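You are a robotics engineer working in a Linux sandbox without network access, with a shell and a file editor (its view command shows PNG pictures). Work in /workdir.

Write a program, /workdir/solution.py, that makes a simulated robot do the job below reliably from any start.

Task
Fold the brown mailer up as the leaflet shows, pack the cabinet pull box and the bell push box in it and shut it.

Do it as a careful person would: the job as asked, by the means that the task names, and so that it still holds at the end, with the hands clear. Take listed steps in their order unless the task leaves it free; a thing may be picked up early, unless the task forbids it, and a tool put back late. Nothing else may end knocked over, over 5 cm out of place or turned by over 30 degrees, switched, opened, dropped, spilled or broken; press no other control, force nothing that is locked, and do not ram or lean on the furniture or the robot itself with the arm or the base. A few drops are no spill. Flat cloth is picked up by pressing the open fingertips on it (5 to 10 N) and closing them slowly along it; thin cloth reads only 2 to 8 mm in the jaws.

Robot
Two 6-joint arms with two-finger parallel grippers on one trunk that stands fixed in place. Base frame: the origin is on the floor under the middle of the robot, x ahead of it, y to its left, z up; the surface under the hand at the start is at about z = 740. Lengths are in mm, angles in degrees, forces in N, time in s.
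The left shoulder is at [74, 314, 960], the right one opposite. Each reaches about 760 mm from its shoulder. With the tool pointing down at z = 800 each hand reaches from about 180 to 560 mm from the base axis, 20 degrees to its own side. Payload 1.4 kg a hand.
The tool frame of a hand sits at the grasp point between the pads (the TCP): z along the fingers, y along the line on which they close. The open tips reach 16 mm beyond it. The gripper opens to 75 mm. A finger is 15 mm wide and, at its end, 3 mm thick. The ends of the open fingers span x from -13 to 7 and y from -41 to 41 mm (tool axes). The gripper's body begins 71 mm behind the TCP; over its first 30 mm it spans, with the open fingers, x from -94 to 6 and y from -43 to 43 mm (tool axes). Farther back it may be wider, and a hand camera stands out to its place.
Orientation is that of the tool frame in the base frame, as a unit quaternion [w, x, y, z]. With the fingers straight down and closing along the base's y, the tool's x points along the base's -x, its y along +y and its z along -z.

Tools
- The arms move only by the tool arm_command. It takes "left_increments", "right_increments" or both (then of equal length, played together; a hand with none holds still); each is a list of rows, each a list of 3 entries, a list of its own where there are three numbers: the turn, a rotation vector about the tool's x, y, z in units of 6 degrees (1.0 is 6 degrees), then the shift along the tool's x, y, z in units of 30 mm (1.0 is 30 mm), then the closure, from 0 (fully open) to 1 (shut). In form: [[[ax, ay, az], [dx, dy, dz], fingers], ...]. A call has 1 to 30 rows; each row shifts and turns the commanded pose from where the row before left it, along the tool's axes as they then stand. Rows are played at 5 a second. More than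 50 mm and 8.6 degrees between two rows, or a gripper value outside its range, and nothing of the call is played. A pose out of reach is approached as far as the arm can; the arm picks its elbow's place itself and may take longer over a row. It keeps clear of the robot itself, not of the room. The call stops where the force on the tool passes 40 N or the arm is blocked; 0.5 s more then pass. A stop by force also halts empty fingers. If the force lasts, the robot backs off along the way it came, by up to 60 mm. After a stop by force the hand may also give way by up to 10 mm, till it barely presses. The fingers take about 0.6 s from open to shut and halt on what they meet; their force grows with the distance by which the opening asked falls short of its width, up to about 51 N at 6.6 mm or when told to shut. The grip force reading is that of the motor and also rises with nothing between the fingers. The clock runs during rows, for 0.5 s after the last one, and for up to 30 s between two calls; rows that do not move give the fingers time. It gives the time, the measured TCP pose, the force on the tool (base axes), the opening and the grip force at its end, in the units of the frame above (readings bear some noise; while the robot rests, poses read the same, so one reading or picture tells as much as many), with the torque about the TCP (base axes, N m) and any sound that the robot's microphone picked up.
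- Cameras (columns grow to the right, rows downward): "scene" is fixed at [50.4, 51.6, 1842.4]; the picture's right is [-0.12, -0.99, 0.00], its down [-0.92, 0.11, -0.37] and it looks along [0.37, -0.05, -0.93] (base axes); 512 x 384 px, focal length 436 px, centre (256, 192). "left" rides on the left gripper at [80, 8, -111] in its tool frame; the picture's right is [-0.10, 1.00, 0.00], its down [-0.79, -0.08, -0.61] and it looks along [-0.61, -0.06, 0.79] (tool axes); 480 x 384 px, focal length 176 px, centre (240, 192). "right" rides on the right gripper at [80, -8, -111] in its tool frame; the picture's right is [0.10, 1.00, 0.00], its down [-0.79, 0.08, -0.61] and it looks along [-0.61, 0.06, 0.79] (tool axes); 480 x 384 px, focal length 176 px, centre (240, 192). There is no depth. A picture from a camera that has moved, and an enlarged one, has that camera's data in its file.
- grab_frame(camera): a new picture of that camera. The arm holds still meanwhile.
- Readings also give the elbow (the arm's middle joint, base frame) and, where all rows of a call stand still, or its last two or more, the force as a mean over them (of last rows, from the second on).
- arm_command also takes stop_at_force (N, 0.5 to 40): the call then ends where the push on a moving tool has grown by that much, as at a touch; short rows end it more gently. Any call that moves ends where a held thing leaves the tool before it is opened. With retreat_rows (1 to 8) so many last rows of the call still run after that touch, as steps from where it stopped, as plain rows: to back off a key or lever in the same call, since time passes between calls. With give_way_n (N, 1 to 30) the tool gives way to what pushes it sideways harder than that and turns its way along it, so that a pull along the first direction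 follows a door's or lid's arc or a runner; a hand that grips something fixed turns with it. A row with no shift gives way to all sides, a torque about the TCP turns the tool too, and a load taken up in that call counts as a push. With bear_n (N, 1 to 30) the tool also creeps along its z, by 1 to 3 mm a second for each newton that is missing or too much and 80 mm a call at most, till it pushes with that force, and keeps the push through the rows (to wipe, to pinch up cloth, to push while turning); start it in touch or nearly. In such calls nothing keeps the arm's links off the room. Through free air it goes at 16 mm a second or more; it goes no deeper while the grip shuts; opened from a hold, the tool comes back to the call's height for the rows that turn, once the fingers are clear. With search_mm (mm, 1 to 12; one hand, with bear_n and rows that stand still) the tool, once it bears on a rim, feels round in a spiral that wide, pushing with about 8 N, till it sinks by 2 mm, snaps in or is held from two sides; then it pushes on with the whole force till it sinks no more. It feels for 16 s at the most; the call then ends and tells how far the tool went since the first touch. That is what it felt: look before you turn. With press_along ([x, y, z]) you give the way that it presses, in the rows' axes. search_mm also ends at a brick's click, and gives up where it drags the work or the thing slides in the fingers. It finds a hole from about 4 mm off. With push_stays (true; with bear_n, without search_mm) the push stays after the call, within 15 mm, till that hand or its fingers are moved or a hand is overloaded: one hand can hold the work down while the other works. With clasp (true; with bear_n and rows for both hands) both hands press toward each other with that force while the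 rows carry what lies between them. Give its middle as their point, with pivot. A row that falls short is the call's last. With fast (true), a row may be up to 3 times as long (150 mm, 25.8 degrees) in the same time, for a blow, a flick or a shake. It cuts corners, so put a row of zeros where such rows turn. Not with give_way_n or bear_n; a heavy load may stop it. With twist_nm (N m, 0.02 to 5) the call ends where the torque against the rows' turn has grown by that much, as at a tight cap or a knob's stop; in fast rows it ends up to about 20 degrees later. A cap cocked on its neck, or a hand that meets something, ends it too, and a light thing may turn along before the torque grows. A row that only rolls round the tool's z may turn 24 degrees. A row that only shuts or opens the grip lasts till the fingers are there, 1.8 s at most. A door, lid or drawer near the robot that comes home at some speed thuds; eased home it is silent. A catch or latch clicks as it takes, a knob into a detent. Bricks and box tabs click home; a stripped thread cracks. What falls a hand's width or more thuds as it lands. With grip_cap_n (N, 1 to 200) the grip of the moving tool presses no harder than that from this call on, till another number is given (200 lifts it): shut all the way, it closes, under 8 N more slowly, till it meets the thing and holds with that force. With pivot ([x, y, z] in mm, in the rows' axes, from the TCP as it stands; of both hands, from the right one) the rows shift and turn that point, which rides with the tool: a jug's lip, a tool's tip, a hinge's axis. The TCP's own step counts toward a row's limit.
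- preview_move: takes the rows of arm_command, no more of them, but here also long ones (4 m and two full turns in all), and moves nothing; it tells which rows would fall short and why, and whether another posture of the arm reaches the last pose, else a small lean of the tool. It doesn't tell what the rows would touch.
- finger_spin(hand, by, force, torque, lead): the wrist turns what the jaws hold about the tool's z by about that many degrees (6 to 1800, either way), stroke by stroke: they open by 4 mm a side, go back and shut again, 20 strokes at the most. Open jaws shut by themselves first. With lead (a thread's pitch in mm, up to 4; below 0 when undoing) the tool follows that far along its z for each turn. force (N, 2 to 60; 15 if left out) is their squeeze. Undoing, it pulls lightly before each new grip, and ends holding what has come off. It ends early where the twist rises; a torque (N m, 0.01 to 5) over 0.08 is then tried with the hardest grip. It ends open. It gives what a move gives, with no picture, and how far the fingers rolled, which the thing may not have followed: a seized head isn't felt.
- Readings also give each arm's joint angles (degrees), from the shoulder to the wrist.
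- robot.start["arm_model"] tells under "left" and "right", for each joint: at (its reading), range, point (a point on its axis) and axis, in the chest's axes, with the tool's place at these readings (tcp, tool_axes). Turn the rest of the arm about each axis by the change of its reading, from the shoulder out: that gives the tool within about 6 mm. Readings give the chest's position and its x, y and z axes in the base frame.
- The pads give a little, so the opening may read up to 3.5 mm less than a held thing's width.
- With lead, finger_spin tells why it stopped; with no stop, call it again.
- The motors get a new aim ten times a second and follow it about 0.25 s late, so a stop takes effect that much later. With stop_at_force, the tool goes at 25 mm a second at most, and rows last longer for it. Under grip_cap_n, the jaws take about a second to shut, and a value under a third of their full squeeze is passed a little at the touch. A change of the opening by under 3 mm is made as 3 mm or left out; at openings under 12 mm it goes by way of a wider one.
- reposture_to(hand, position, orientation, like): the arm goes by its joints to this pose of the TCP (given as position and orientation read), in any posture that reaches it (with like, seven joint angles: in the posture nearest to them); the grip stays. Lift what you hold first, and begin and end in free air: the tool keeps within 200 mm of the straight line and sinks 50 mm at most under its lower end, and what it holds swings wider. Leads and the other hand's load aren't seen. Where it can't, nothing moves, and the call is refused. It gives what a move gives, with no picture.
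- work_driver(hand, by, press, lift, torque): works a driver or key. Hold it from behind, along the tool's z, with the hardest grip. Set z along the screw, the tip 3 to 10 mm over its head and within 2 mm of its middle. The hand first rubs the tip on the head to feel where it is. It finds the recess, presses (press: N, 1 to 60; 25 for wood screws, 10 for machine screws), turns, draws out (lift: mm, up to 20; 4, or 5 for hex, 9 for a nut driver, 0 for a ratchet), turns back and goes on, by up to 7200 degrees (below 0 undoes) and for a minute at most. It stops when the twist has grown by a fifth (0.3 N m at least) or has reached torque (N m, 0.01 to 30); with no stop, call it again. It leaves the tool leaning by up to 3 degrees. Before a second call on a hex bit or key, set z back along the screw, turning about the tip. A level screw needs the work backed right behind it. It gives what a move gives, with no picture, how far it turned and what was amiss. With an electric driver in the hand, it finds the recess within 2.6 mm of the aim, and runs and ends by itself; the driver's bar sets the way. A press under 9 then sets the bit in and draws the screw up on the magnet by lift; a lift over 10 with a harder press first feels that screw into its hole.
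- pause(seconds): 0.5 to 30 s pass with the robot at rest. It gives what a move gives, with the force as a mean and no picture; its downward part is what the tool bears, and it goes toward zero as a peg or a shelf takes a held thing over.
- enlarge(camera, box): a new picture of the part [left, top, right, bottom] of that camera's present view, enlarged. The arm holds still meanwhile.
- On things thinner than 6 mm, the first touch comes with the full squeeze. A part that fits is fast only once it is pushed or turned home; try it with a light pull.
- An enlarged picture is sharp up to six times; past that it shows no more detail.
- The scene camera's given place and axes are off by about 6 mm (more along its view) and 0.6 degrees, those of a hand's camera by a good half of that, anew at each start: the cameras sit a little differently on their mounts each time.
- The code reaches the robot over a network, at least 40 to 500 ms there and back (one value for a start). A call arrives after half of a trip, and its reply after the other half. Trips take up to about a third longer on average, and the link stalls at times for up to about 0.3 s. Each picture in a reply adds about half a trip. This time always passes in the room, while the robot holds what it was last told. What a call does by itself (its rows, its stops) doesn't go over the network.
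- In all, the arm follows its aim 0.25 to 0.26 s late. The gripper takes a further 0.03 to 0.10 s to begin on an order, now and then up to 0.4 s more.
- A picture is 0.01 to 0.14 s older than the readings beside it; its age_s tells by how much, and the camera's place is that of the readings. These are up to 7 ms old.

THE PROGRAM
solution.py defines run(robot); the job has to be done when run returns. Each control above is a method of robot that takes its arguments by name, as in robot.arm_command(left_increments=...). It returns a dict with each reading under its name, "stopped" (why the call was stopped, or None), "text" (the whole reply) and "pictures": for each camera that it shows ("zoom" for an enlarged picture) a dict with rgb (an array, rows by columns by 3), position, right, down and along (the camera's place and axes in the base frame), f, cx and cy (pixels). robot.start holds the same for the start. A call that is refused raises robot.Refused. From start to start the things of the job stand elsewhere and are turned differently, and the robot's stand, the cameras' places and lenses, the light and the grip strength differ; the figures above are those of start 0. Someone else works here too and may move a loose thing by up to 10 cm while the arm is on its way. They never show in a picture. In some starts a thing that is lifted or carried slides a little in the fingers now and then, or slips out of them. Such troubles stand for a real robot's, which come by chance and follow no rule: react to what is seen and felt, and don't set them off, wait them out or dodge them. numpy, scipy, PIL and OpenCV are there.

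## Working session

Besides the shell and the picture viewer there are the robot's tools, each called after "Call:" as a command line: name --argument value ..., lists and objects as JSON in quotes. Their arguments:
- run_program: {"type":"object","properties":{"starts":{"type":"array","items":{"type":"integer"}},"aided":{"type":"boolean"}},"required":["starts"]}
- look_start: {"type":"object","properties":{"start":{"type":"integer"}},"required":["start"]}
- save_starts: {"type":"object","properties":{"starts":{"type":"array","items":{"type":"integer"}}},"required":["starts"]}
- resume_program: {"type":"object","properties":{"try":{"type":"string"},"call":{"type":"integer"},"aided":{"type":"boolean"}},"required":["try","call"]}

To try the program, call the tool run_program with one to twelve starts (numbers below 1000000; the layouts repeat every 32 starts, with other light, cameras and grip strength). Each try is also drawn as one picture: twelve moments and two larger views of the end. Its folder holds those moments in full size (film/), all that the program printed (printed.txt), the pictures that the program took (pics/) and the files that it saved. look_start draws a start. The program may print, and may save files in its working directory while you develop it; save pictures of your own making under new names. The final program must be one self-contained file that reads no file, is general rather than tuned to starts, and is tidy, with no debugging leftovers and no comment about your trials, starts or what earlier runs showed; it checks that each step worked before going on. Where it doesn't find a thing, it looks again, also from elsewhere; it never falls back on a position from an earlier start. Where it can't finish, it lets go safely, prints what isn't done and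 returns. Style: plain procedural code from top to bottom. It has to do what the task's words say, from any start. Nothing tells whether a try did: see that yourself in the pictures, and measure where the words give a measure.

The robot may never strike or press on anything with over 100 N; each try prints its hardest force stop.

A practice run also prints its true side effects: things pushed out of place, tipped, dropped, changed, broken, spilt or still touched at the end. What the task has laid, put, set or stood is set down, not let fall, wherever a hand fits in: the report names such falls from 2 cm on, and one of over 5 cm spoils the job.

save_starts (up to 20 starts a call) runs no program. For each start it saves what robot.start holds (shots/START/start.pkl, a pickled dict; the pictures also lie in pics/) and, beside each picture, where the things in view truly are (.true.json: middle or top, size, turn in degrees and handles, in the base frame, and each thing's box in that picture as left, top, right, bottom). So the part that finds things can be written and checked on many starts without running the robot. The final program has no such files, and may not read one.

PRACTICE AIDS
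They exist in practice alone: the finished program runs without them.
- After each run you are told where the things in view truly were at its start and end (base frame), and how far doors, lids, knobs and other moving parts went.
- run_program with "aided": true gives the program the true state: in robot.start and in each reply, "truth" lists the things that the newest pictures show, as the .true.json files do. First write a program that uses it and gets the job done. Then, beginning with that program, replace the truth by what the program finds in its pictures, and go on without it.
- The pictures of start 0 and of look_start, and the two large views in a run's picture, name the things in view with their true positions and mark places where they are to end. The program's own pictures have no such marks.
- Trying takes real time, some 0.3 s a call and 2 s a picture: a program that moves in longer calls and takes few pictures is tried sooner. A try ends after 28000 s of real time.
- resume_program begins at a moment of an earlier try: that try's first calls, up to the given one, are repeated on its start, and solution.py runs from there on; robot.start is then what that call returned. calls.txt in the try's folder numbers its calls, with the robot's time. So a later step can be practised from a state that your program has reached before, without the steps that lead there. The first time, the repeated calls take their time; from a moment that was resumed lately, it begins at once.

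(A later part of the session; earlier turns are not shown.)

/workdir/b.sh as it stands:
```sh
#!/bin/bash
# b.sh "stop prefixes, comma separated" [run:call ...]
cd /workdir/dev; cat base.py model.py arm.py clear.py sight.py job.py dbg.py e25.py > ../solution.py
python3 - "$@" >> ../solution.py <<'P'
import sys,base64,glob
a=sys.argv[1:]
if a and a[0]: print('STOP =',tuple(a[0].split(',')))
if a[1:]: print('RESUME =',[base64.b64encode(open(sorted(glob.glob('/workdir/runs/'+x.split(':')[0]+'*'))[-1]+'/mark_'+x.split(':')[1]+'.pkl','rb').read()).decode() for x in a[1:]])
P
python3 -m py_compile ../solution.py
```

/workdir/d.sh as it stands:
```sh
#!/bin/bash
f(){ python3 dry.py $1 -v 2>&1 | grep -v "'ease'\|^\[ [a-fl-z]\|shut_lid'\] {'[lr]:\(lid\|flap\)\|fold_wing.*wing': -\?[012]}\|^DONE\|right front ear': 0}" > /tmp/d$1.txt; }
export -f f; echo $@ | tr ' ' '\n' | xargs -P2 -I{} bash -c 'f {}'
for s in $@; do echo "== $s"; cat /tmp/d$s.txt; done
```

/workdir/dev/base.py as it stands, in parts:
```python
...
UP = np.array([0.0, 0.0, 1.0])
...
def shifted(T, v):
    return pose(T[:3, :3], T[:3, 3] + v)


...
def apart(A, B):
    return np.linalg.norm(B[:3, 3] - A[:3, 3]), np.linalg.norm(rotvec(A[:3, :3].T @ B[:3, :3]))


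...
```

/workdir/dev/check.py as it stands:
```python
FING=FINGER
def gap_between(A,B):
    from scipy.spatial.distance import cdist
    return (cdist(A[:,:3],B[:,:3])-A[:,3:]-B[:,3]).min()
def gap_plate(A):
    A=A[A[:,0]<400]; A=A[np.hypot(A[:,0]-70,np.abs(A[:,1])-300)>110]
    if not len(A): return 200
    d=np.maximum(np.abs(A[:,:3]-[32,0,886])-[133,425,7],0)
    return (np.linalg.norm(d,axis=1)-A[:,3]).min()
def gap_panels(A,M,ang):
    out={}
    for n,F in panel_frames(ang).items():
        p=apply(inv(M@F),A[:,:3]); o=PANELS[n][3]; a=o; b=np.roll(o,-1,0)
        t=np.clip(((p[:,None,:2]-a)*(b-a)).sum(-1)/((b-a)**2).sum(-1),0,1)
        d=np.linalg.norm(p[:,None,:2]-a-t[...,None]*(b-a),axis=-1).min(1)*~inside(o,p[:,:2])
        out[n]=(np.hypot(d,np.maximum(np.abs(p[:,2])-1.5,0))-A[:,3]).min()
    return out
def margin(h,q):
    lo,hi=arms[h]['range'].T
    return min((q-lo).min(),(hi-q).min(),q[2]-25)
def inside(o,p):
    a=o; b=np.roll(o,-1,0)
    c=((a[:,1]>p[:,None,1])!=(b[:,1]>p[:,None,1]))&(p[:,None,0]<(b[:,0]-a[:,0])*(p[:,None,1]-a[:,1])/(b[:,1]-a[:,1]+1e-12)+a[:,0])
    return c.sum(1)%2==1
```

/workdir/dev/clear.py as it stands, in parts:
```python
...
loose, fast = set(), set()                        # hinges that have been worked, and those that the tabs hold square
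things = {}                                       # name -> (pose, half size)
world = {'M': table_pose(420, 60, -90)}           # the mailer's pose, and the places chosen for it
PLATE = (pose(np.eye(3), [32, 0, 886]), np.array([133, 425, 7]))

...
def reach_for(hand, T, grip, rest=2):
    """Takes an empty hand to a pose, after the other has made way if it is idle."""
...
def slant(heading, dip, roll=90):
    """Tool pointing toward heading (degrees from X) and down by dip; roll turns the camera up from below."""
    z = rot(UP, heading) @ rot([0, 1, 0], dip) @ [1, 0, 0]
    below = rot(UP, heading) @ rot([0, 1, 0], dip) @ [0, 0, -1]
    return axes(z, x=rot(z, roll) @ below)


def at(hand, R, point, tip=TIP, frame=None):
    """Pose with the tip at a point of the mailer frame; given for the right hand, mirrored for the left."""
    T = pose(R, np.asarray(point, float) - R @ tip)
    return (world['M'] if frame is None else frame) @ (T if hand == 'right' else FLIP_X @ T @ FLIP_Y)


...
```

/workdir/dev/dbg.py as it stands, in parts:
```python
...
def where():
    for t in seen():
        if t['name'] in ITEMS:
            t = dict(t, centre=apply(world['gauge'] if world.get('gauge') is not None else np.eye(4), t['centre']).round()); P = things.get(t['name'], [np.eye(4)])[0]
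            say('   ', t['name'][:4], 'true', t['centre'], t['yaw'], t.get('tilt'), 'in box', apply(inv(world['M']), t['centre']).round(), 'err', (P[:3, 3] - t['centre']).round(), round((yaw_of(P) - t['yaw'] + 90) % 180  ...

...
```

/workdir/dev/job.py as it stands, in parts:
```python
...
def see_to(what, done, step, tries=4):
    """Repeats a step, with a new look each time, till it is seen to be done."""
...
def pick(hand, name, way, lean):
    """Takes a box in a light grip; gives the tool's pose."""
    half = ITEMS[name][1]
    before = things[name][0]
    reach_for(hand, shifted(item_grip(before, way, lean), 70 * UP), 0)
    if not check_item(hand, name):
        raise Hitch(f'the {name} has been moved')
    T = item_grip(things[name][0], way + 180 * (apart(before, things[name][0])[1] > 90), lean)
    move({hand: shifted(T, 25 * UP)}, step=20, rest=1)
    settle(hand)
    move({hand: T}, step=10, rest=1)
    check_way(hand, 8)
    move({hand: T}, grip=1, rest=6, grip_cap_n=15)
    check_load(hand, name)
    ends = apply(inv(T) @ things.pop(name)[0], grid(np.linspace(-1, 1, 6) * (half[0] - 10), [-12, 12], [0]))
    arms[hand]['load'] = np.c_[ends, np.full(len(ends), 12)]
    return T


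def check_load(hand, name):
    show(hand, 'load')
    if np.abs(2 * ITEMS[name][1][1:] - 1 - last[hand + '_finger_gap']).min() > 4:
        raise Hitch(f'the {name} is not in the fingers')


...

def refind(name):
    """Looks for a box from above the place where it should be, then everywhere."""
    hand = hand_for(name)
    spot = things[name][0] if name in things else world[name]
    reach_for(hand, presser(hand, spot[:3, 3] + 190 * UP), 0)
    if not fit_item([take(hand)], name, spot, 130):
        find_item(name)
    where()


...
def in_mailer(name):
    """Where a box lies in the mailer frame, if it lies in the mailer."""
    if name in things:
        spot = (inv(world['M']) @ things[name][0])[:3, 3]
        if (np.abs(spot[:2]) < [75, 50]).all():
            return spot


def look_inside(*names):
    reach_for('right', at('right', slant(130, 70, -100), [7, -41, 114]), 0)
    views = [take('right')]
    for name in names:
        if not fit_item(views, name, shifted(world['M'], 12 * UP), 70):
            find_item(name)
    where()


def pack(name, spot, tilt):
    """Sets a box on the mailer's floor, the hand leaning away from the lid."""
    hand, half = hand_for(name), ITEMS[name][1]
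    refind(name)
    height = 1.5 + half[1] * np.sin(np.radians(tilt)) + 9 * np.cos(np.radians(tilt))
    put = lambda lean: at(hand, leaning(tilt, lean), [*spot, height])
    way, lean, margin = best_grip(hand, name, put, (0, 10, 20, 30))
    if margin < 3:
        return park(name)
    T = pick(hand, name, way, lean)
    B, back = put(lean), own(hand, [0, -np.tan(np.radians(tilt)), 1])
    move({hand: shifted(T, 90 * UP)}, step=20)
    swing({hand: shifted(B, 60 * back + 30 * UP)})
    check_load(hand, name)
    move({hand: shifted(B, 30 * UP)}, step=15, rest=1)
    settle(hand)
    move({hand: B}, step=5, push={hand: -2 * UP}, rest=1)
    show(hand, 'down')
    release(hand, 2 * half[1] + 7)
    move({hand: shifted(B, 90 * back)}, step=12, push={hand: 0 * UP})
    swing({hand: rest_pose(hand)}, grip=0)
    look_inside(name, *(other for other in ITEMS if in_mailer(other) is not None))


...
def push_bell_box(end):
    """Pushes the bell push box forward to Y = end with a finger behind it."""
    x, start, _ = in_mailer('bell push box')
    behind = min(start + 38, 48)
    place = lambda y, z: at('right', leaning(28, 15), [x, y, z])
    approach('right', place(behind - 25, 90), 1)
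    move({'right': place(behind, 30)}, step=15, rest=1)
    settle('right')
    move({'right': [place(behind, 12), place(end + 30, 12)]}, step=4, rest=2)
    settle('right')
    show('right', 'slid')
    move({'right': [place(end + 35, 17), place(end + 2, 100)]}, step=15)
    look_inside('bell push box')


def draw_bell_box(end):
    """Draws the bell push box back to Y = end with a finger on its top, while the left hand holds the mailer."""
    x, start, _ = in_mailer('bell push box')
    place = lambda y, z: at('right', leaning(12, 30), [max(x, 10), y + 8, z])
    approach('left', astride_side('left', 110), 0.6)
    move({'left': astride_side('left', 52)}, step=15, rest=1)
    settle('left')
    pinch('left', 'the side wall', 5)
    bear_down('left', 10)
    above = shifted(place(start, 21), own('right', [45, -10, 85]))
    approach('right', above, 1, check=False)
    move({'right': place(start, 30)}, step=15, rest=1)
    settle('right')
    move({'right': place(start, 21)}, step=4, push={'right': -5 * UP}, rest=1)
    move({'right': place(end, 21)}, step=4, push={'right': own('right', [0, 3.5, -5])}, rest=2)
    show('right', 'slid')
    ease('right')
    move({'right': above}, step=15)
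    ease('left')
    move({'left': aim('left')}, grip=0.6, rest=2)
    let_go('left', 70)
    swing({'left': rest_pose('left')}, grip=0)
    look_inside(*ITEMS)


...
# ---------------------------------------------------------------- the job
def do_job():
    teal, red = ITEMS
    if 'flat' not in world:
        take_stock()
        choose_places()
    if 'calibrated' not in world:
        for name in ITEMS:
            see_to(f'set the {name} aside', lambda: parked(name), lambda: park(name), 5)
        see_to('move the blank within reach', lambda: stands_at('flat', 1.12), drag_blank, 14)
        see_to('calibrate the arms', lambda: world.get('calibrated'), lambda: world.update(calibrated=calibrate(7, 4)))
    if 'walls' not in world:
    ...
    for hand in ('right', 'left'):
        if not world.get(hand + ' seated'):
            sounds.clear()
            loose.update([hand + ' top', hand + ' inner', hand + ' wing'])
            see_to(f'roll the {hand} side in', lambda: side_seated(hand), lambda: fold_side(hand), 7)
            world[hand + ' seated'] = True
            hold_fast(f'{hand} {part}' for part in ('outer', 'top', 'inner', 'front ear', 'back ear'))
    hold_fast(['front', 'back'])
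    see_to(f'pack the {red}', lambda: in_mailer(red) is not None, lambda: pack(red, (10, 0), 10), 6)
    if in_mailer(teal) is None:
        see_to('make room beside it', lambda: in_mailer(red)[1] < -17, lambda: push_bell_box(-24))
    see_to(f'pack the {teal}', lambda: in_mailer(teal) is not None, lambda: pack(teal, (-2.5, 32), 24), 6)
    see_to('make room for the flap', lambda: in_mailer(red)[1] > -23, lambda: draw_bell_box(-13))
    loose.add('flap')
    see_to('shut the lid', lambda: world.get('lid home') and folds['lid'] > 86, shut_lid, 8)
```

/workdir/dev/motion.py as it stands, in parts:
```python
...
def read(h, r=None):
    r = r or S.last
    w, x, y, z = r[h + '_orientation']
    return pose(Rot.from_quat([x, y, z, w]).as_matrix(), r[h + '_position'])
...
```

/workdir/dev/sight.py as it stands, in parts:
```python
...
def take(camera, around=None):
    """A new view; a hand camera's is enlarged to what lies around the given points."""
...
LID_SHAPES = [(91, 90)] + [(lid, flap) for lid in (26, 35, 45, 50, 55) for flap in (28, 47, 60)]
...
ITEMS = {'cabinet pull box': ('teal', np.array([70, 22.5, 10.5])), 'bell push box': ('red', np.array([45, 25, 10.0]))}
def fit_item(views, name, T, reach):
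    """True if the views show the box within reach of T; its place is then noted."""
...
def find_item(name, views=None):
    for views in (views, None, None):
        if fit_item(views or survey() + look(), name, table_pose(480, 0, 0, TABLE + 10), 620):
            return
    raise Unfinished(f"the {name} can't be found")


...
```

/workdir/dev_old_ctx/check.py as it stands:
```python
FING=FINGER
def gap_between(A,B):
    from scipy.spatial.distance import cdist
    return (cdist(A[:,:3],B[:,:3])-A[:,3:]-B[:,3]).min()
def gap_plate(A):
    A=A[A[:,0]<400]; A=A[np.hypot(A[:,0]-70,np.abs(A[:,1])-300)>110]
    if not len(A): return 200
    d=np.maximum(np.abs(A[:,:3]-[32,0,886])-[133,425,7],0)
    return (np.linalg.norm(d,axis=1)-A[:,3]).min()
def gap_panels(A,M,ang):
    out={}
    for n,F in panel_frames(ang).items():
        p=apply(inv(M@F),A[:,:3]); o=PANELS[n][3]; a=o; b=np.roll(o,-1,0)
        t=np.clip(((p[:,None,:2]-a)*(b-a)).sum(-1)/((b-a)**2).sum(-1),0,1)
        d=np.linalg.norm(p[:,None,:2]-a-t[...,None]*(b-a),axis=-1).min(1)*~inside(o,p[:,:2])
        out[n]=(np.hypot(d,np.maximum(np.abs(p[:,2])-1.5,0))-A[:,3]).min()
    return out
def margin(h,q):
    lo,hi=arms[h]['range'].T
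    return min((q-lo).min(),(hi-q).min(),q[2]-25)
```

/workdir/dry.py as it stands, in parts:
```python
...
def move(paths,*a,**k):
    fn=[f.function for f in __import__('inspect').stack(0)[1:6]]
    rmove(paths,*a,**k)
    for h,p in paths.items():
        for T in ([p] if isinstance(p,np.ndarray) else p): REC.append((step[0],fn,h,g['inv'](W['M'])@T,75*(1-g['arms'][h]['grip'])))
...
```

```bash
cd /workdir && cat dry.py | head -120; ./d.sh 24 8
```

```text
# kinematic dry run of solution.py with perception stubbed out: dry.py START [-v]
import sys,pickle,runpy,numpy as np,os,json,glob
from scipy.spatial.transform import Rotation as R
st=pickle.load(open(f'/workdir/shots/{sys.argv[1]}/start.pkl','rb')); TR={}
for f in glob.glob(f'/workdir/shots/{sys.argv[1]}/pics/*.true.json'):
    for t in json.load(open(f))['things']: TR[t['name']]=t
os.makedirs(f'/tmp/dry{sys.argv[1]}',exist_ok=True); os.chdir(f'/tmp/dry{sys.argv[1]}')
G=runpy.run_path('/workdir/solution.py',init_globals={'NO_TRACE':1}); g=G['run'].__globals__
exec(open('/workdir/dev/check.py').read(),g)
W=g['world']; TH=g['things']; H=g['HANDS']; step=['']
class Robot:
    class Refused(Exception): pass
    start=st
    def __init__(s):
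        s.s={k:v for k,v in st.items() if k not in('pictures','arm_model')}; s.T={}; s.n=0; s.held={h:0 for h in H}
        for h in H:
            w,x,y,z=st[h+'_orientation']; s.T[h]=g['pose'](R.from_quat([x,y,z,w]).as_matrix(),st[h+'_position'])
    def arm_command(s,**k):
        worst=[999]*5; n=max(len(k.get(h+'_increments') or []) for h in H)
        if not hasattr(s,'q'): s.q={h:g['read_joints'](h) for h in H}; s.gap={h:75 for h in H}
        TT=dict(s.T); hit={}
        for i in range(n):
            for h in H:
                if k.get(h+'_increments'):
                    a,d,f=k[h+'_increments'][i]; TT[h]=TT[h]@g['twist'](np.r_[np.array(d)*30,np.array(a)*6]); s.q[h]=g['inverse'](h,TT[h],s.q[h],False)[0]; s.gap[h]=75*(1-f)
            if i%3==0 or i==n-1:
                B={h:g['arm_balls'](h,s.q[h],s.gap[h]) for h in H}
                for h in H:
                    if k.get(h+'_increments'):
                        A=g['arm_balls'](h,s.q[h]-g['arms'][h]['lean'],s.gap[h])
                        for nm,v in TH.items():
                            if nm in('foot','face') or g['in_mailer'](nm) is None and 'aside' not in step[0] and 'pack' not in step[0]: hit[h[0]+':'+nm[:4]]=min(g['gap_to_block'](A,*v).min()-5,hit.get(h[0]+':'+nm[:4],99))
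                        A=A[:len(g['FINGER'])*2+len(g['BODY'])]; A=A[A[:,3]>0]
                        for nm,v in g['gap_panels'](A,W['M'],g['folds']).items(): hit[h[0]+':'+nm]=min(v,hit.get(h[0]+':'+nm,99))
                worst=np.minimum(worst,[g['gap_between'](B['left'],B['right']),min(map(g['gap_plate'],B.values())),g['margin']('left',s.q['left']),g['margin']('right',s.q['right']),999])
        s.n+=1
        hit={k:round(v) for k,v in hit.items() if v<0}
        fn=[f.function for f in __import__('inspect').stack(0)[2:9] if f.function not in('send','move','reach_for','f','<lambda>','see_to','do_job','run','<module>')]
        if hit: print('  !!',step[0],fn,hit)
        if worst[0]<0 or worst[1]<10 or min(worst[2:])<2: print(__import__("inspect").stack(0)[4].lineno,'  !!',step[0],fn,'arms,plate,jl,jr',np.round(worst[:4]),s.q['left'].round() if worst[2]<2 else '',s.q['right'].round() if worst[3]<2 else '')
        for h in H:
            rows=k.get(h+'_increments')
            if not rows: continue
            assert len(rows)<=30
            for a,d,f in rows:
                assert np.linalg.norm(a)*6<=8.6 and np.linalg.norm(d)*30<=50 and 0<=f<=1,(a,d,f)
                s.T[h]=s.T[h]@g['twist'](np.r_[np.array(d)*30,np.array(a)*6])
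            if 'grip_cap_n' in k: s.held[h]={12:66,15:48,10:8,200:8}[k['grip_cap_n']]
            if f<1: s.held[h]=0
            q=g['arms'][h]['q']; T=g['forward'](h,q)[0]
            x,y,z,w=R.from_matrix(T[:3,:3]).as_quat(); s.s[h+'_orientation']=[w,x,y,z]; s.s[h+'_position']=list(T[:3,3]); s.s[h+'_joint angles']=list(np.insert(q,2,0)); s.s[h+'_finger_gap']=max(75*(1-f),s.held[h])
        s.s['t']=round(s.s['t']+n*.2+.7,1); return dict(s.s,pictures={},stopped=None,text='',heard='click, click' if k.get('grip_cap_n')==10 else None)
    def resume(s,S):
        s.s=dict(S['last']); s.T={h:S['arms'][h]['sent'] for h in H}; s.q={h:S['arms'][h]['q'] for h in H}; s.gap={h:75*(1-S['arms'][h]['grip']) for h in H}
    def reposture_to(s,**k): return dict(s.s)
    def pause(s,seconds): s.s['t']+=seconds; return dict(s.s)
tp=g['table_pose']; TRUE={n:tp(*TR[n]['centre'][:2],TR[n]['yaw'],750) for n in g['ITEMS']}
def mark(n):
    step[0]=n
    if '-v' in sys.argv: print('[',n,round(g['last']['t']))
def look(hands=H):
    for turn in (0,35)[:3-len(hands)]: g['swing']({h:g['look_pose'](h,145+turn) for h in hands},grip=0,rest=2)
    return []
def fit_item(views,name,T,reach): TH[name]=(TRUE[name],g['ITEMS'][name][1]); return True
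real={k:g[k] for k in('release','drag','find_leaflet','push_bell_box','draw_bell_box','roll_side','pick','drag_blank')}
def pick(hand,name,*a):
    T=real['pick'](hand,name,*a); TRUE['in hand']=(name,g['inv'](T)@TRUE[name]); return T
def release(hand,gap):
    n,D=TRUE['in hand']; P=g['aim'](hand)@D; TRUE[n]=tp(*P[:2,3],g['yaw_of'](P),750); real['release'](hand,gap)
def drag(tracks,force,check):
    real['drag'](tracks,force,check)
    if len(tracks)==1:
        for h,t in tracks.items():
            n=[n for n in g['ITEMS'] if g['hand_for'](n)==h][0]; TRUE[n]=g['shifted'](TRUE[n],t[-1]-t[0])
    else:
        a,b=tracks.values(); ang=lambda v:np.degrees(np.arctan2(v[1],v[0])); Rz=g['rot'](g['UP'],ang(a[-1]-b[-1])-ang(a[0]-b[0])); W['M']=g['pose'](Rz,a[-1]-Rz@a[0])@W['M']
def slide(end):
    real['push_bell_box' if end<-20 else 'draw_bell_box'](end); n='bell push box'; TRUE[n]=W['M']@g['twist']([10,-33 if end<-20 else end,10,0,0,0]); fit_item(0,n,0,0)
def roll_side(hand,*a):
    if os.environ.get('CURL'): g['folds'].update({hand+' outer':49,hand+' top':37,hand+' inner':56})
    real['roll_side'](hand,*a)
def take_stock():
    m=TR['brown mailer']; W['M']=tp(*m['centre'][:2],m['yaw'])
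    for n in g['ITEMS']: fit_item(0,n,0,0)
    L=json.load(open('/workdir/dev/leaflets.json'))[sys.argv[1]]; T=tp(*L,740)
    TH.update(foot=(T,np.array([210,97,3])),face=(T@g['twist']([0,-20,133,-29.5,0,0]),np.array([210,4,153])))
    g['survey'](); g['calibrate'](4,3)
rpress=g['press_lid']
def press_lid(*a): rpress(*a); W['lid home']=True; g['folds']['lid']=91
g.update(press_lid=press_lid,mark=mark,look=look,glance=lambda h:0,take=lambda *a:0,fit_item=fit_item,solve_calibration=lambda v:9,release=release,drag=drag,pick=pick,take_stock=take_stock,push_bell_box=slide,draw_bell_box=slide,roll_side=roll_side,save=lambda:0,show=lambda *a:0,where=lambda:0)
REC=[]; rmove=g['move']
def move(paths,*a,**k):
    fn=[f.function for f in __import__('inspect').stack(0)[1:6]]
    rmove(paths,*a,**k)
    for h,p in paths.items():
        for T in ([p] if isinstance(p,np.ndarray) else p): REC.append((step[0],fn,h,g['inv'](W['M'])@T,75*(1-g['arms'][h]['grip'])))
rreach=g['reach_for']
def reach_for(h,T,*a):
    rreach(h,T,*a); REC.append((step[0],[f.function for f in __import__('inspect').stack(0)[1:6]],h,g['inv'](W['M'])@T,75*(1-g['arms'][h]['grip'])))
g.update(move=move,reach_for=reach_for)
r=Robot(); G['run'](r); pickle.dump(REC,open('rec.pkl','wb')); print('dry ok, t=',r.s['t'],'calls',r.n)
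== 24
   places [(410.0, 110.0, -56), (430.0, 10.0, -90), (442.0, 10.0, -92)]
   park cabinet pull box 180 12 26
   park bell push box 180 12 32
   drag [369. 112.] -58 [-120.   92.] [135.   0.] -9
   drag [410. 110.] -56 [-120.   92.] [120. -92.] -26
   !! route right -7 106 19
dry ok, t= 1136.4 calls 500
== 8
   places [(406.0, 182.0, -48), (430.0, 55.0, -106), (424.0, 2.0, -94)]
   park cabinet pull box 0 0 25
   park bell push box 180 0 42
   drag [406. 182.] -48 [-120.   92.] [120. -92.] 61
94   !! raise the back wall ['raise_back'] arms,plate,jl,jr [499.  -1.   1.  19.] [  -7.  -19.  174.   -1.   49. -108.] 
94   !! shut the lid ['fold_flap', 'ready_lid', 'shut_lid'] arms,plate,jl,jr [152. 101.  28.   2.]  [ 13.  37. 142. -86.  26. -89.]
94   !! shut the lid ['fold_flap', 'ready_lid', 'shut_lid'] arms,plate,jl,jr [152. 101.  28.   2.]  [ 13.  37. 142. -86.  26. -89.]
  !! shut the lid ['swing', 'approach', 'fold_wing', 'ready_lid'] {'r:face': 0}
dry ok, t= 1186.1 calls 513
```

```bash
cd /workdir
./b.sh "" 061_start184:799 061_start184:760 061_start184:670 && ls runs | grep 061_start184
```

```text
061_start184
```

Call:
resume_program --try "061_start184" --call 799 --aided true

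```text
start 184: the program crashed; ended at 1722 s after 38 calls; force stops 0; side effects: none; picture: runs/062_start184/film.png
truly, at the start (base frame, mm): brown mailer middle [335.0, -30.0, 741.0], turned -83.0 degrees; cabinet pull box middle [525.0, 218.0, 750.0], turned -19.0 degrees; brown mailer inside top [339.0, -29.0, 743.0], turned -83.0 degrees; bell push box middle [513.0, -238.0, 750.0], turned 66.0 degrees; brown mailer right inner wall middle [361.0, -233.0, 741.0], turned to 0.0 degrees (shut 90.0, open 0.0); brown mailer right wall top middle [356.0, -197.0, 741.0], turned to 0.0 degrees (shut 90.0, open 0.0); brown mailer right front ear middle [258.0, -163.0, 741.0], turned to -0.0 degrees (shut 90.0, open 0.0); brown mailer right outer wall middle [352.0, -161.0, 741.0], turned to 0.0 degrees (shut 90.0, open 0.0); brown mailer left inner wall middle [310.0, 174.0, 741.0], turned to 0.0 degrees (shut 90.0, open 0.0); brown mailer left wall top middle [315.0, 138.0, 741.0], turned to 0.0 degrees (shut 90.0, open 0.0); brown mailer right back ear middle [443.0, -140.0, 741.0], turned to 0.0 degrees (shut 90.0, open 0.0)
truly, at the end (base frame, mm): brown mailer middle [482.0, -72.0, 741.0], turned -73.0 degrees; cabinet pull box middle [516.0, -61.0, 753.0], turned -74.0 degrees; bell push box middle [469.0, -78.0, 753.0], turned 106.0 degrees; brown mailer tuck flap middle [418.0, -91.0, 871.0], turned to 46.9 degrees (shut 90.0, open 0.0); brown mailer left lid wing middle [455.0, 5.0, 823.0], turned to 103.1 degrees (shut 90.0, open 0.0); brown mailer right lid wing middle [503.0, -154.0, 823.0], turned to 94.4 degrees (shut 90.0, open 0.0); brown mailer left wall top middle [454.0, 19.0, 809.0], turned to 87.7 degrees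 (shut 90.0, open 0.0); brown mailer lid middle [493.0, -68.0, 843.0], turned to 54.3 degrees (shut 90.0, open 0.0); brown mailer right wall top middle [509.0, -163.0, 809.0], turned to 85.2 degrees (shut 90.0, open 0.0); brown mailer left front ear middle [422.0, 10.0, 773.0], turned to 89.7 degrees (shut 90.0, open 0.0); brown mailer front wall middle [423.0, -89.0, 775.0], turned to 90.6 degrees (shut 90.0, open 0.0); brown mailer right front ear middle [477.0, -172.0, 773.0], turned to 89.6 degrees (shut 90.0, open 0.0); brown mailer left outer wall middle [453.0, 23.0, 775.0], turned to 89.6 degrees (shut 90.0, open 0.0); brown mailer right inner wall middle [508.0, -159.0, 776.0], turned to 94.2 degrees (shut 90.0, open 0.0); brown mailer right outer wall middle [510.0, -166.0, 775.0], turned to 89.6 degrees (shut 90.0, open 0.0); brown mailer back wall middle [540.0, -54.0, 775.0], turned to 90.7 degrees (shut 90.0, open 0.0)
truly, parts that move: brown mailer right inner wall turns from 90 (shut) to 0 (open) degrees: 0 at the start, 0 to 109.3 on the way, 94.2 at the end; brown mailer right wall top turns from 90 (shut) to 0 (open) degrees: 0 at the start, 0 to 98.3 on the way, 85.2 at the end; brown mailer right front ear turns from 90 (shut) to 0 (open) degrees: -0 at the start, -77.9 to 166.1 on the way, 89.6 at the end; brown mailer right outer wall turns from 90 (shut) to 0 (open) degrees: 0 at the start, 0 to 90.5 on the way, 89.6 at the end; brown mailer left inner wall turns from 90 (shut) to 0 (open) degrees: 0 at the start, 0 to 109.5 on the way, 91.7 at the end; brown mailer left wall top turns from 90 (shut) to 0 (open) degrees: 0 at the start, 0 to 99.8 on the way, 87.7 at the end; brown mailer right back ear turns from 90 (shut) to 0 (open) degrees: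 0 at the start, -1.2 to 172 on the way, 89.6 at the end; brown mailer left outer wall turns from 90 (shut) to 0 (open) degrees: 0 at the start, 0 to 90.4 on the way, 89.6 at the end
make room for the flap: the side wall was missed
make room for the flap: the side wall was missed
Traceback (most recent call last):
  File "solution.py", line 2083, in run
    do_job(); say('DONE'); print('DONE')
    ~~~~~~^^
  File "solution.py", line 1963, in do_job
    see_to('make room for the flap', lambda: in_mailer(red)[1] > -23, lambda: draw_bell_box(-13))
    ~~~~~~^^^^^^^^^^^^^^^^^^^^^^^^^^^^^^^^^^^^^^^^^^^^^^^^^^^^^^^^^^^^^^^^^^^^^^^^^^^^^^^^^^^^^^^
  File "solution.py", line 1060, in see_to
    if done():
       ~~~~^^
  File "solution.py", line 1963, in <lambda>
    see_to('make room for the flap', lambda: in_mailer(red)[1] > -23, lambda: draw_bell_box(-13))
                                             ~~~~~~~~~~~~~~^^^
TypeError: 'NoneType' object is not subscriptable
```

```bash
cd /workdir && python3 - <<'P'
j=open('dev/job.py').read()
old=j[j.index("    see_to(f'pack the {red}'"):j.index("    loose.add('flap')")]
j=j.replace(old,"""    if 'flap' not in loose:
        see_to('pack the two boxes', packed, pack_boxes, 16)
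""")
j=j.replace("""def do_job():
    teal, red = ITEMS
""","""def do_job():
""")
j=j.replace("""def look_inside(*names):
    reach_for('right', at('right', slant(130, 70, -100), [7, -41, 114]), 0)
    views = [take('right')]
    for name in names:
        if not fit_item(views, name, shifted(world['M'], 12 * UP), 70):
            find_item(name)
    where()
""","""def look_inside():
    \"\"\"Finds the boxes that have been put into the mailer.\"\"\"
    reach_for('right', at('right', slant(130, 70, -100), [7, -41, 114]), 0)
    views = [take('right')]
    for name in put_in:
        if not fit_item(views, name, shifted(world['M'], 12 * UP), 70):
            find_item(name)
    world['seen inside'] = world['M']
    where()


def contents_known():
    return not put_in or 'seen inside' in world and apart(world['seen inside'], world['M'])[0] < 8
""")
j=j.replace("""    refind(name)
    height = 1.5""","""    put_in.discard(name)
    refind(name)
    if in_mailer(name) is not None:
        return put_in.add(name)
    height = 1.5""")
j=j.replace("""    check_load(hand, name)
    move({hand: shifted(B, 30 * UP)}, step=15, rest=1)
""","""    check_load(hand, name)
    put_in.add(name)
    world.pop('seen inside', None)
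    move({hand: shifted(B, 30 * UP)}, step=15, rest=1)
""")
j=j.replace("""    look_inside(name, *(other for other in ITEMS if in_mailer(other) is not None))
""","""    look_inside()
""")
j=j.replace("""    look_inside('bell push box')
""","""    look_inside()
""")
j=j.replace("""    look_inside(*ITEMS)
""","""    look_inside()


def packed():
    spots = [in_mailer(name) for name in ITEMS]
    return contents_known() and all(spot is not None for spot in spots) and in_mailer('bell push box')[1] > -23


def pack_boxes():
    \"\"\"Does what the packing needs next: the boxes go in side by side and leave room for the flap behind the front wall.\"\"\"
    if not contents_known():
        look_inside()
    elif in_mailer('bell push box') is None:
        pack('bell push box', (10, 0), 10)
    elif in_mailer('cabinet pull box') is not None:
        draw_bell_box(-13)
    elif in_mailer('bell push box')[1] > -17:
        push_bell_box(-24)
    else:
        pack('cabinet pull box', (-2.5, 32), 24)
""")
open('dev/job.py','w').write(j)
c=open('dev/clear.py').read()
c=c.replace("""things = {}                                       # name -> (pose, half size)
""","""things = {}                                       # name -> (pose, half size)
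put_in = set()                                    # boxes that have been brought into the mailer
""")
open('dev/clear.py','w').write(c)
P
grep -n "look_inside\|put_in" dev/job.py; ./b.sh "" && ./d.sh 24 && grep -h "^\[pack\|^\[make" runs/061_start160/trace.txt; ./b.sh "" 061_start184:799 061_start184:760 061_start184:670
```

```text
286:def look_inside():
290:    for name in put_in:
298:    return not put_in or 'seen inside' in world and apart(world['seen inside'], world['M'])[0] < 8
304:    put_in.discard(name)
307:        return put_in.add(name)
318:    put_in.add(name)
327:    look_inside()
347:    look_inside()
372:    look_inside()
383:        look_inside()
== 24
   places [(410.0, 110.0, -56), (430.0, 10.0, -90), (442.0, 10.0, -92)]
   park cabinet pull box 180 12 26
   park bell push box 180 12 32
   drag [369. 112.] -58 [-120.   92.] [135.   0.] -9
   drag [410. 110.] -56 [-120.   92.] [120. -92.] -26
   !! route right -7 106 19
dry ok, t= 1136.4 calls 500
[pack the bell push box @600 t=1261 cpu=44]
[pack the bell push box @618 t=1300 cpu=45]
[make room beside it @644 t=1362 cpu=46]
[pack the cabinet pull box @663 t=1400 cpu=47]
[make room for the flap @689 t=1464 cpu=49]
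```

Call:
resume_program --try "061_start184" --call 799 --aided true

```text
start 184: the program ran to its end; ended at 1731 s after 43 calls; force stops 0; side effects: none; picture: runs/063_start184/film.png
truly, at the start (base frame, mm): brown mailer middle [335.0, -30.0, 741.0], turned -83.0 degrees; cabinet pull box middle [525.0, 218.0, 750.0], turned -19.0 degrees; brown mailer inside top [339.0, -29.0, 743.0], turned -83.0 degrees; bell push box middle [513.0, -238.0, 750.0], turned 66.0 degrees; brown mailer right inner wall middle [361.0, -233.0, 741.0], turned to 0.0 degrees (shut 90.0, open 0.0); brown mailer right wall top middle [356.0, -197.0, 741.0], turned to 0.0 degrees (shut 90.0, open 0.0); brown mailer right front ear middle [258.0, -163.0, 741.0], turned to -0.0 degrees (shut 90.0, open 0.0); brown mailer right outer wall middle [352.0, -161.0, 741.0], turned to 0.0 degrees (shut 90.0, open 0.0); brown mailer left inner wall middle [310.0, 174.0, 741.0], turned to 0.0 degrees (shut 90.0, open 0.0); brown mailer left wall top middle [315.0, 138.0, 741.0], turned to 0.0 degrees (shut 90.0, open 0.0); brown mailer right back ear middle [443.0, -140.0, 741.0], turned to 0.0 degrees (shut 90.0, open 0.0)
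truly, at the end (base frame, mm): brown mailer middle [458.0, -10.0, 741.0], turned -79.0 degrees; cabinet pull box middle [495.0, -5.0, 753.0], turned -80.0 degrees; brown mailer inside top [462.0, -9.0, 743.0], turned -79.0 degrees; bell push box middle [447.0, -17.0, 753.0], turned 100.0 degrees; brown mailer left wall top middle [440.0, 84.0, 809.0], turned to 87.5 degrees (shut 90.0, open 0.0); brown mailer right wall top middle [475.0, -104.0, 809.0], turned to 85.2 degrees (shut 90.0, open 0.0); brown mailer right front ear middle [442.0, -110.0, 774.0], turned to 89.6 degrees (shut 90.0, open 0.0); brown mailer left lid wing middle [444.0, 70.0, 782.0], turned to 103.0 degrees (shut 90.0, open 0.0); brown mailer left outer wall middle [440.0, 87.0, 775.0], turned to 89.6 degrees (shut 90.0, open 0.0); brown mailer left inner wall middle [441.0, 80.0, 776.0], turned to 91.9 degrees (shut 90.0, open 0.0); brown mailer right lid wing middle [474.0, -93.0, 781.0], turned to 94.6 degrees (shut 90.0, open 0.0); brown mailer lid middle [459.0, -10.0, 806.0], turned to 91.5 degrees (shut 90.0, open 0.0); brown mailer right inner wall middle [475.0, -100.0, 776.0], turned to 94.2 degrees (shut 90.0, open 0.0); brown mailer right outer wall middle [476.0, -107.0, 775.0], turned to 89.6 degrees (shut 90.0, open 0.0); brown mailer front wall middle [397.0, -21.0, 775.0], turned to 89.6 degrees (shut 90.0, open 0.0); brown mailer tuck flap middle [400.0, -21.0, 774.0], turned to 88.1 degrees (shut 90.0, open 0.0)
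truly, parts that move: brown mailer right inner wall turns from 90 (shut) to 0 (open) degrees: 0 at the start, 0 to 109.3 on the way, 94.2 at the end; brown mailer right wall top turns from 90 (shut) to 0 (open) degrees: 0 at the start, 0 to 98.3 on the way, 85.2 at the end; brown mailer right front ear turns from 90 (shut) to 0 (open) degrees: -0 at the start, -77.9 to 166.1 on the way, 89.6 at the end; brown mailer right outer wall turns from 90 (shut) to 0 (open) degrees: 0 at the start, 0 to 90.5 on the way, 89.6 at the end; brown mailer left inner wall turns from 90 (shut) to 0 (open) degrees: 0 at the start, 0 to 109.5 on the way, 91.9 at the end; brown mailer left wall top turns from 90 (shut) to 0 (open) degrees: 0 at the start, 0 to 99.8 on the way, 87.5 at the end; brown mailer right back ear turns from 90 (shut) to 0 (open) degrees: 0 at the start, -1.2 to 172 on the way, 89.6 at the end; brown mailer left outer wall turns from 90 (shut) to 0 (open) degrees: 0 at the start, 0 to 90.4 on the way, 89.6 at the end
DONE
```

```bash
cd /workdir && cut -c1-170 $(ls -d runs/*_start184 | tail -1)/trace.txt
```

```text
[shut the lid @799 t=1653 cpu=2]
    . tuck [44, 72] r tip=8,-48,130 err=3,-0,-2 F=-7,-4,0 g=37 453,-8,741,-83,0 flap=70 LW=103 lid=59 RW=95
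    . tuck [45, 88] r tip=7,-40,132 err=2,-2,-3 F=-6,-4,-1 g=37 453,-8,741,-83,0 LW=103 lid=57 RW=95
    . tuck [47, 103] r tip=8,-28,134 err=3,1,0 F=-8,-5,1 g=37 453,-8,742,-83,0 flap=115 LW=103 lid=55 RW=95
    . tuck [50, 115] r tip=11,-27,122 err=6,-1,-3 F=-3,-3,4 g=38 459,-10,742,-79,0 flap=115 LW=103 lid=61 RW=95
    . tuck [57, 115] r tip=6,-33,110 err=1,-1,-3 F=-1,-2,3 g=37 459,-10,741,-79,0 flap=115 LW=103 lid=67 RW=95
    . tuck [63, 115] r tip=6,-35,100 err=1,-1,-1 F=-4,-4,4 g=38 459,-10,741,-79,0 flap=115 LW=103 lid=72 RW=95
    . tuck [69, 112] r tip=4,-36,90 err=-1,2,1 F=-2,-2,5 g=37 459,-10,741,-79,0 flap=115 LW=103 lid=74 RW=95
    . home r tip=9,-71,55 err=4,-8,-6 F=1,1,11 g=75 458,-10,741,-79,0 LW=103 lid=92 RW=95
look #3 0.90 452,-14,-80 flap=90 LW=101 lid=91 RW=98
DONE
```

```bash
cd /workdir && for r in 061_start179 060_start130 061_start160 061_start172; do echo "== $r"; grep -n -A7 "^\[raise the front" runs/$r/trace.txt | head -22 | cut -c1-190; done; grep -h "HITCH" runs/06[01]_start*/trace.txt | sed 's/[0-9.]\+/N/g' | cut -c1-110 | sort | uniq -c | sort -rn
```

```text
== 061_start179
49:[raise the front wall @207 t=467 cpu=25]
50-    . touch l tip=-26,-97,3 err=-2,-1,4 F=1,2,18 g=75 422,104,742,-55,0 
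51-    . edge l tip=-31,-106,-3 err=-6,-11,-1 F=-0,2,27 g=57 421,103,742,-55,0 
52-  >> stopped in row 6 (left hand): the force on the tool passed its limit at 40 N (the readings are from after the stop); the commanded pose is now the measured one
53-   HITCH stopped in row 6 (left hand): the force on the tool passed its limit at 40 N (the readings are from after the stop); the commanded pose is now the measured one
54-look #78 0.96 417,110,-55 LW=18
55:[raise the front wall @229 t=514 cpu=26]
56-    . touch l tip=-27,-97,2 err=-2,-1,3 F=-0,0,16 g=74 421,103,742,-55,0 
57-    . edge l tip=-31,-103,-2 err=-6,-8,0 F=-1,2,26 g=66 419,101,742,-55,0 
58-    . prised l tip=-29,-80,24 err=-4,-1,-6 F=-5,-0,19 g=63 419,101,741,-55,0 front=54
59-look #81 0.95 416,109,-55 front=22 LW=18
60:[raise the front wall @247 t=557 cpu=27]
61-   !! route right -5 106 22
62-    . under r tip=66,-117,4 err=1,-1,1 F=-2,-3,4 g=0 419,101,741,-55,0 front=23
63-    . 25 r tip=66,-110,20 err=4,3,1 F=2,-1,-6 g=0 419,101,741,-55,0 front=37
64-    . 45 r tip=66,-101,30 err=8,2,-3 F=-3,-5,-4 g=0 419,101,741,-55,0 front=48
65-    . 65 r tip=64,-79,42 err=10,7,1 F=-4,-2,-4 g=0 419,101,741,-55,0 front=77
66-    . 90 r tip=53,-48,52 err=3,18,11 F=-7,-4,2 g=0 419,101,741,-55,0 front=111.9
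67-    . 115 r tip=54,-36,45 err=4,12,5 F=-8,-6,3 g=0 419,101,741,-55,0 front=125.9
== 060_start130
44:[raise the front wall @155 t=315 cpu=17]
45-    . touch l tip=-23,-97,2 err=1,-2,3 F=2,3,14 g=75 410,108,742,-59,0 
46-  >> stopped in row 1 (left hand): the force on the tool passed its limit at 40 N (the readings are from after the stop); the commanded pose is now the measured one
47-   HITCH stopped in row 1 (left hand): the force on the tool passed its limit at 40 N (the readings are from after the stop); the commanded pose is now the measured one
48-look #56 0.95 438,127,-59 LW=18
49:[raise the front wall @179 t=354 cpu=18]
50-    . touch l tip=-24,-97,1 err=1,-1,3 F=2,0,13 g=74 434,122,742,-60,0 
51-    . edge l tip=-26,-103,-1 err=-1,-8,1 F=-1,2,25 g=61 432,121,742,-60,0 
52-    . prised l tip=-26,-81,25 err=-1,-2,-5 F=-7,-1,17 g=61 432,121,741,-60,0 front=54
53-look #59 0.96 438,127,-59 front=23 LW=18
54:[raise the front wall @198 t=394 cpu=18]
55-    . under r tip=65,-118,1 err=-0,-2,-1 F=-3,-2,4 g=0 433,121,741,-60,0 front=22 LW=18
56-    . 25 r tip=64,-112,17 err=2,1,-2 F=-0,-2,-5 g=0 433,121,741,-60,0 front=34
57-    . 45 r tip=64,-104,27 err=6,-2,-7 F=-3,-4,-6 g=0 433,121,741,-60,0 front=44
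58-    . 65 r tip=62,-77,42 err=8,9,2 F=-3,-3,-4 g=0 433,121,741,-60,0 front=78
59-    . 90 r tip=49,-45,57 err=-1,21,16 F=-7,-4,3 g=0 433,121,741,-60,0 front=112.5
60-    . 115 r tip=51,-35,46 err=1,13,6 F=-9,-5,4 g=0 433,121,741,-60,0 front=126.0
61-    . 140 r tip=50,-27,38 err=0,2,5 F=-10,-7,5 g=0 433,121,741,-60,0 front=137.7 LFE=-5 RFE=-5
== 061_start160
59:[raise the front wall @194 t=430 cpu=19]
60-    . touch l tip=-21,-97,2 err=4,-2,4 F=0,1,13 g=75 431,97,742,-60,0 
61-    . edge l tip=-23,-106,-1 err=1,-11,1 F=-1,2,24 g=65 431,96,742,-60,0 
62-    . prised l tip=-24,-81,22 err=1,-2,-8 F=-5,-3,18 g=63 431,96,741,-60,0 front=53
63-look #63 0.96 421,112,-59 front=23 LW=19
64:[raise the front wall @213 t=475 cpu=20]
65-   !! route right -10 106 22
66-    . under r tip=67,-117,3 err=2,-1,0 F=-3,-4,2 g=0 434,98,741,-60,0 front=23 LW=19
67-    . 25 r tip=67,-109,20 err=5,5,1 F=2,-1,-7 g=0 434,98,741,-60,0 front=38
68-    . 45 r tip=67,-102,29 err=9,1,-5 F=-1,-4,-7 g=0 434,98,742,-60,0 front=47
69-    . 65 r tip=63,-77,42 err=9,9,1 F=-4,-2,-4 g=0 434,98,741,-60,0 front=79
70-    . 90 r tip=51,-47,54 err=1,20,13 F=-7,-5,2 g=0 434,98,741,-60,0 front=112.8
71-    . 115 r tip=53,-33,46 err=3,15,6 F=-7,-5,3 g=0 434,98,741,-60,0 front=127.1
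== 061_start172
51:[raise the front wall @195 t=392 cpu=20]
52-    . touch l tip=-27,-97,3 err=-2,-1,4 F=2,0,18 g=75 419,96,742,-54,0 
53-    . edge l tip=-30,-103,-1 err=-5,-8,1 F=0,2,26 g=66 417,94,742,-54,0 
54-    . prised l tip=-28,-81,24 err=-3,-1,-6 F=-6,-1,20 g=63 417,94,741,-54,0 front=54
55-look #65 0.94 417,106,-53 front=22 LW=20
56:[raise the front wall @211 t=430 cpu=21]
57-    . under r tip=70,-120,1 err=5,-3,-1 F=-4,-5,5 g=0 419,95,741,-54,0 front=22
58-    . 25 r tip=70,-110,20 err=8,3,1 F=2,-0,-6 g=0 419,95,741,-54,0 front=37
59-    . 45 r tip=70,-102,29 err=12,0,-5 F=-1,-5,-6 g=0 419,95,741,-54,0 front=48
60-    . 65 r tip=68,-79,42 err=14,7,2 F=-2,-3,-6 g=0 419,95,741,-54,0 front=78
61-    . 90 r tip=57,-47,61 err=7,20,20 F=-7,-3,2 g=0 419,95,741,-54,0 front=112.2
62-    . 115 r tip=58,-33,53 err=8,16,13 F=-7,-3,3 g=0 419,95,741,-54,0 front=126.3
63-    . 140 r tip=57,-23,45 err=7,6,11 F=-8,-4,6 g=0 419,95,741,-54,0 front=137.2 LFE=-4 RFE=-4
     10    HITCH the wing was missed
      3    HITCH the edge of the left wing was missed
      3    HITCH the bell push box is not in the fingers
      2    HITCH stopped in row N (left hand): the force on the tool passed its limit at N N (the readings are from af
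      1    HITCH the right hand is held up
      1    HITCH the mailer has been moved
      1    HITCH the edge of the front was missed
      1    HITCH stopped in row N (left hand): the held thing left the tool; the commanded pose is now the measured on
```

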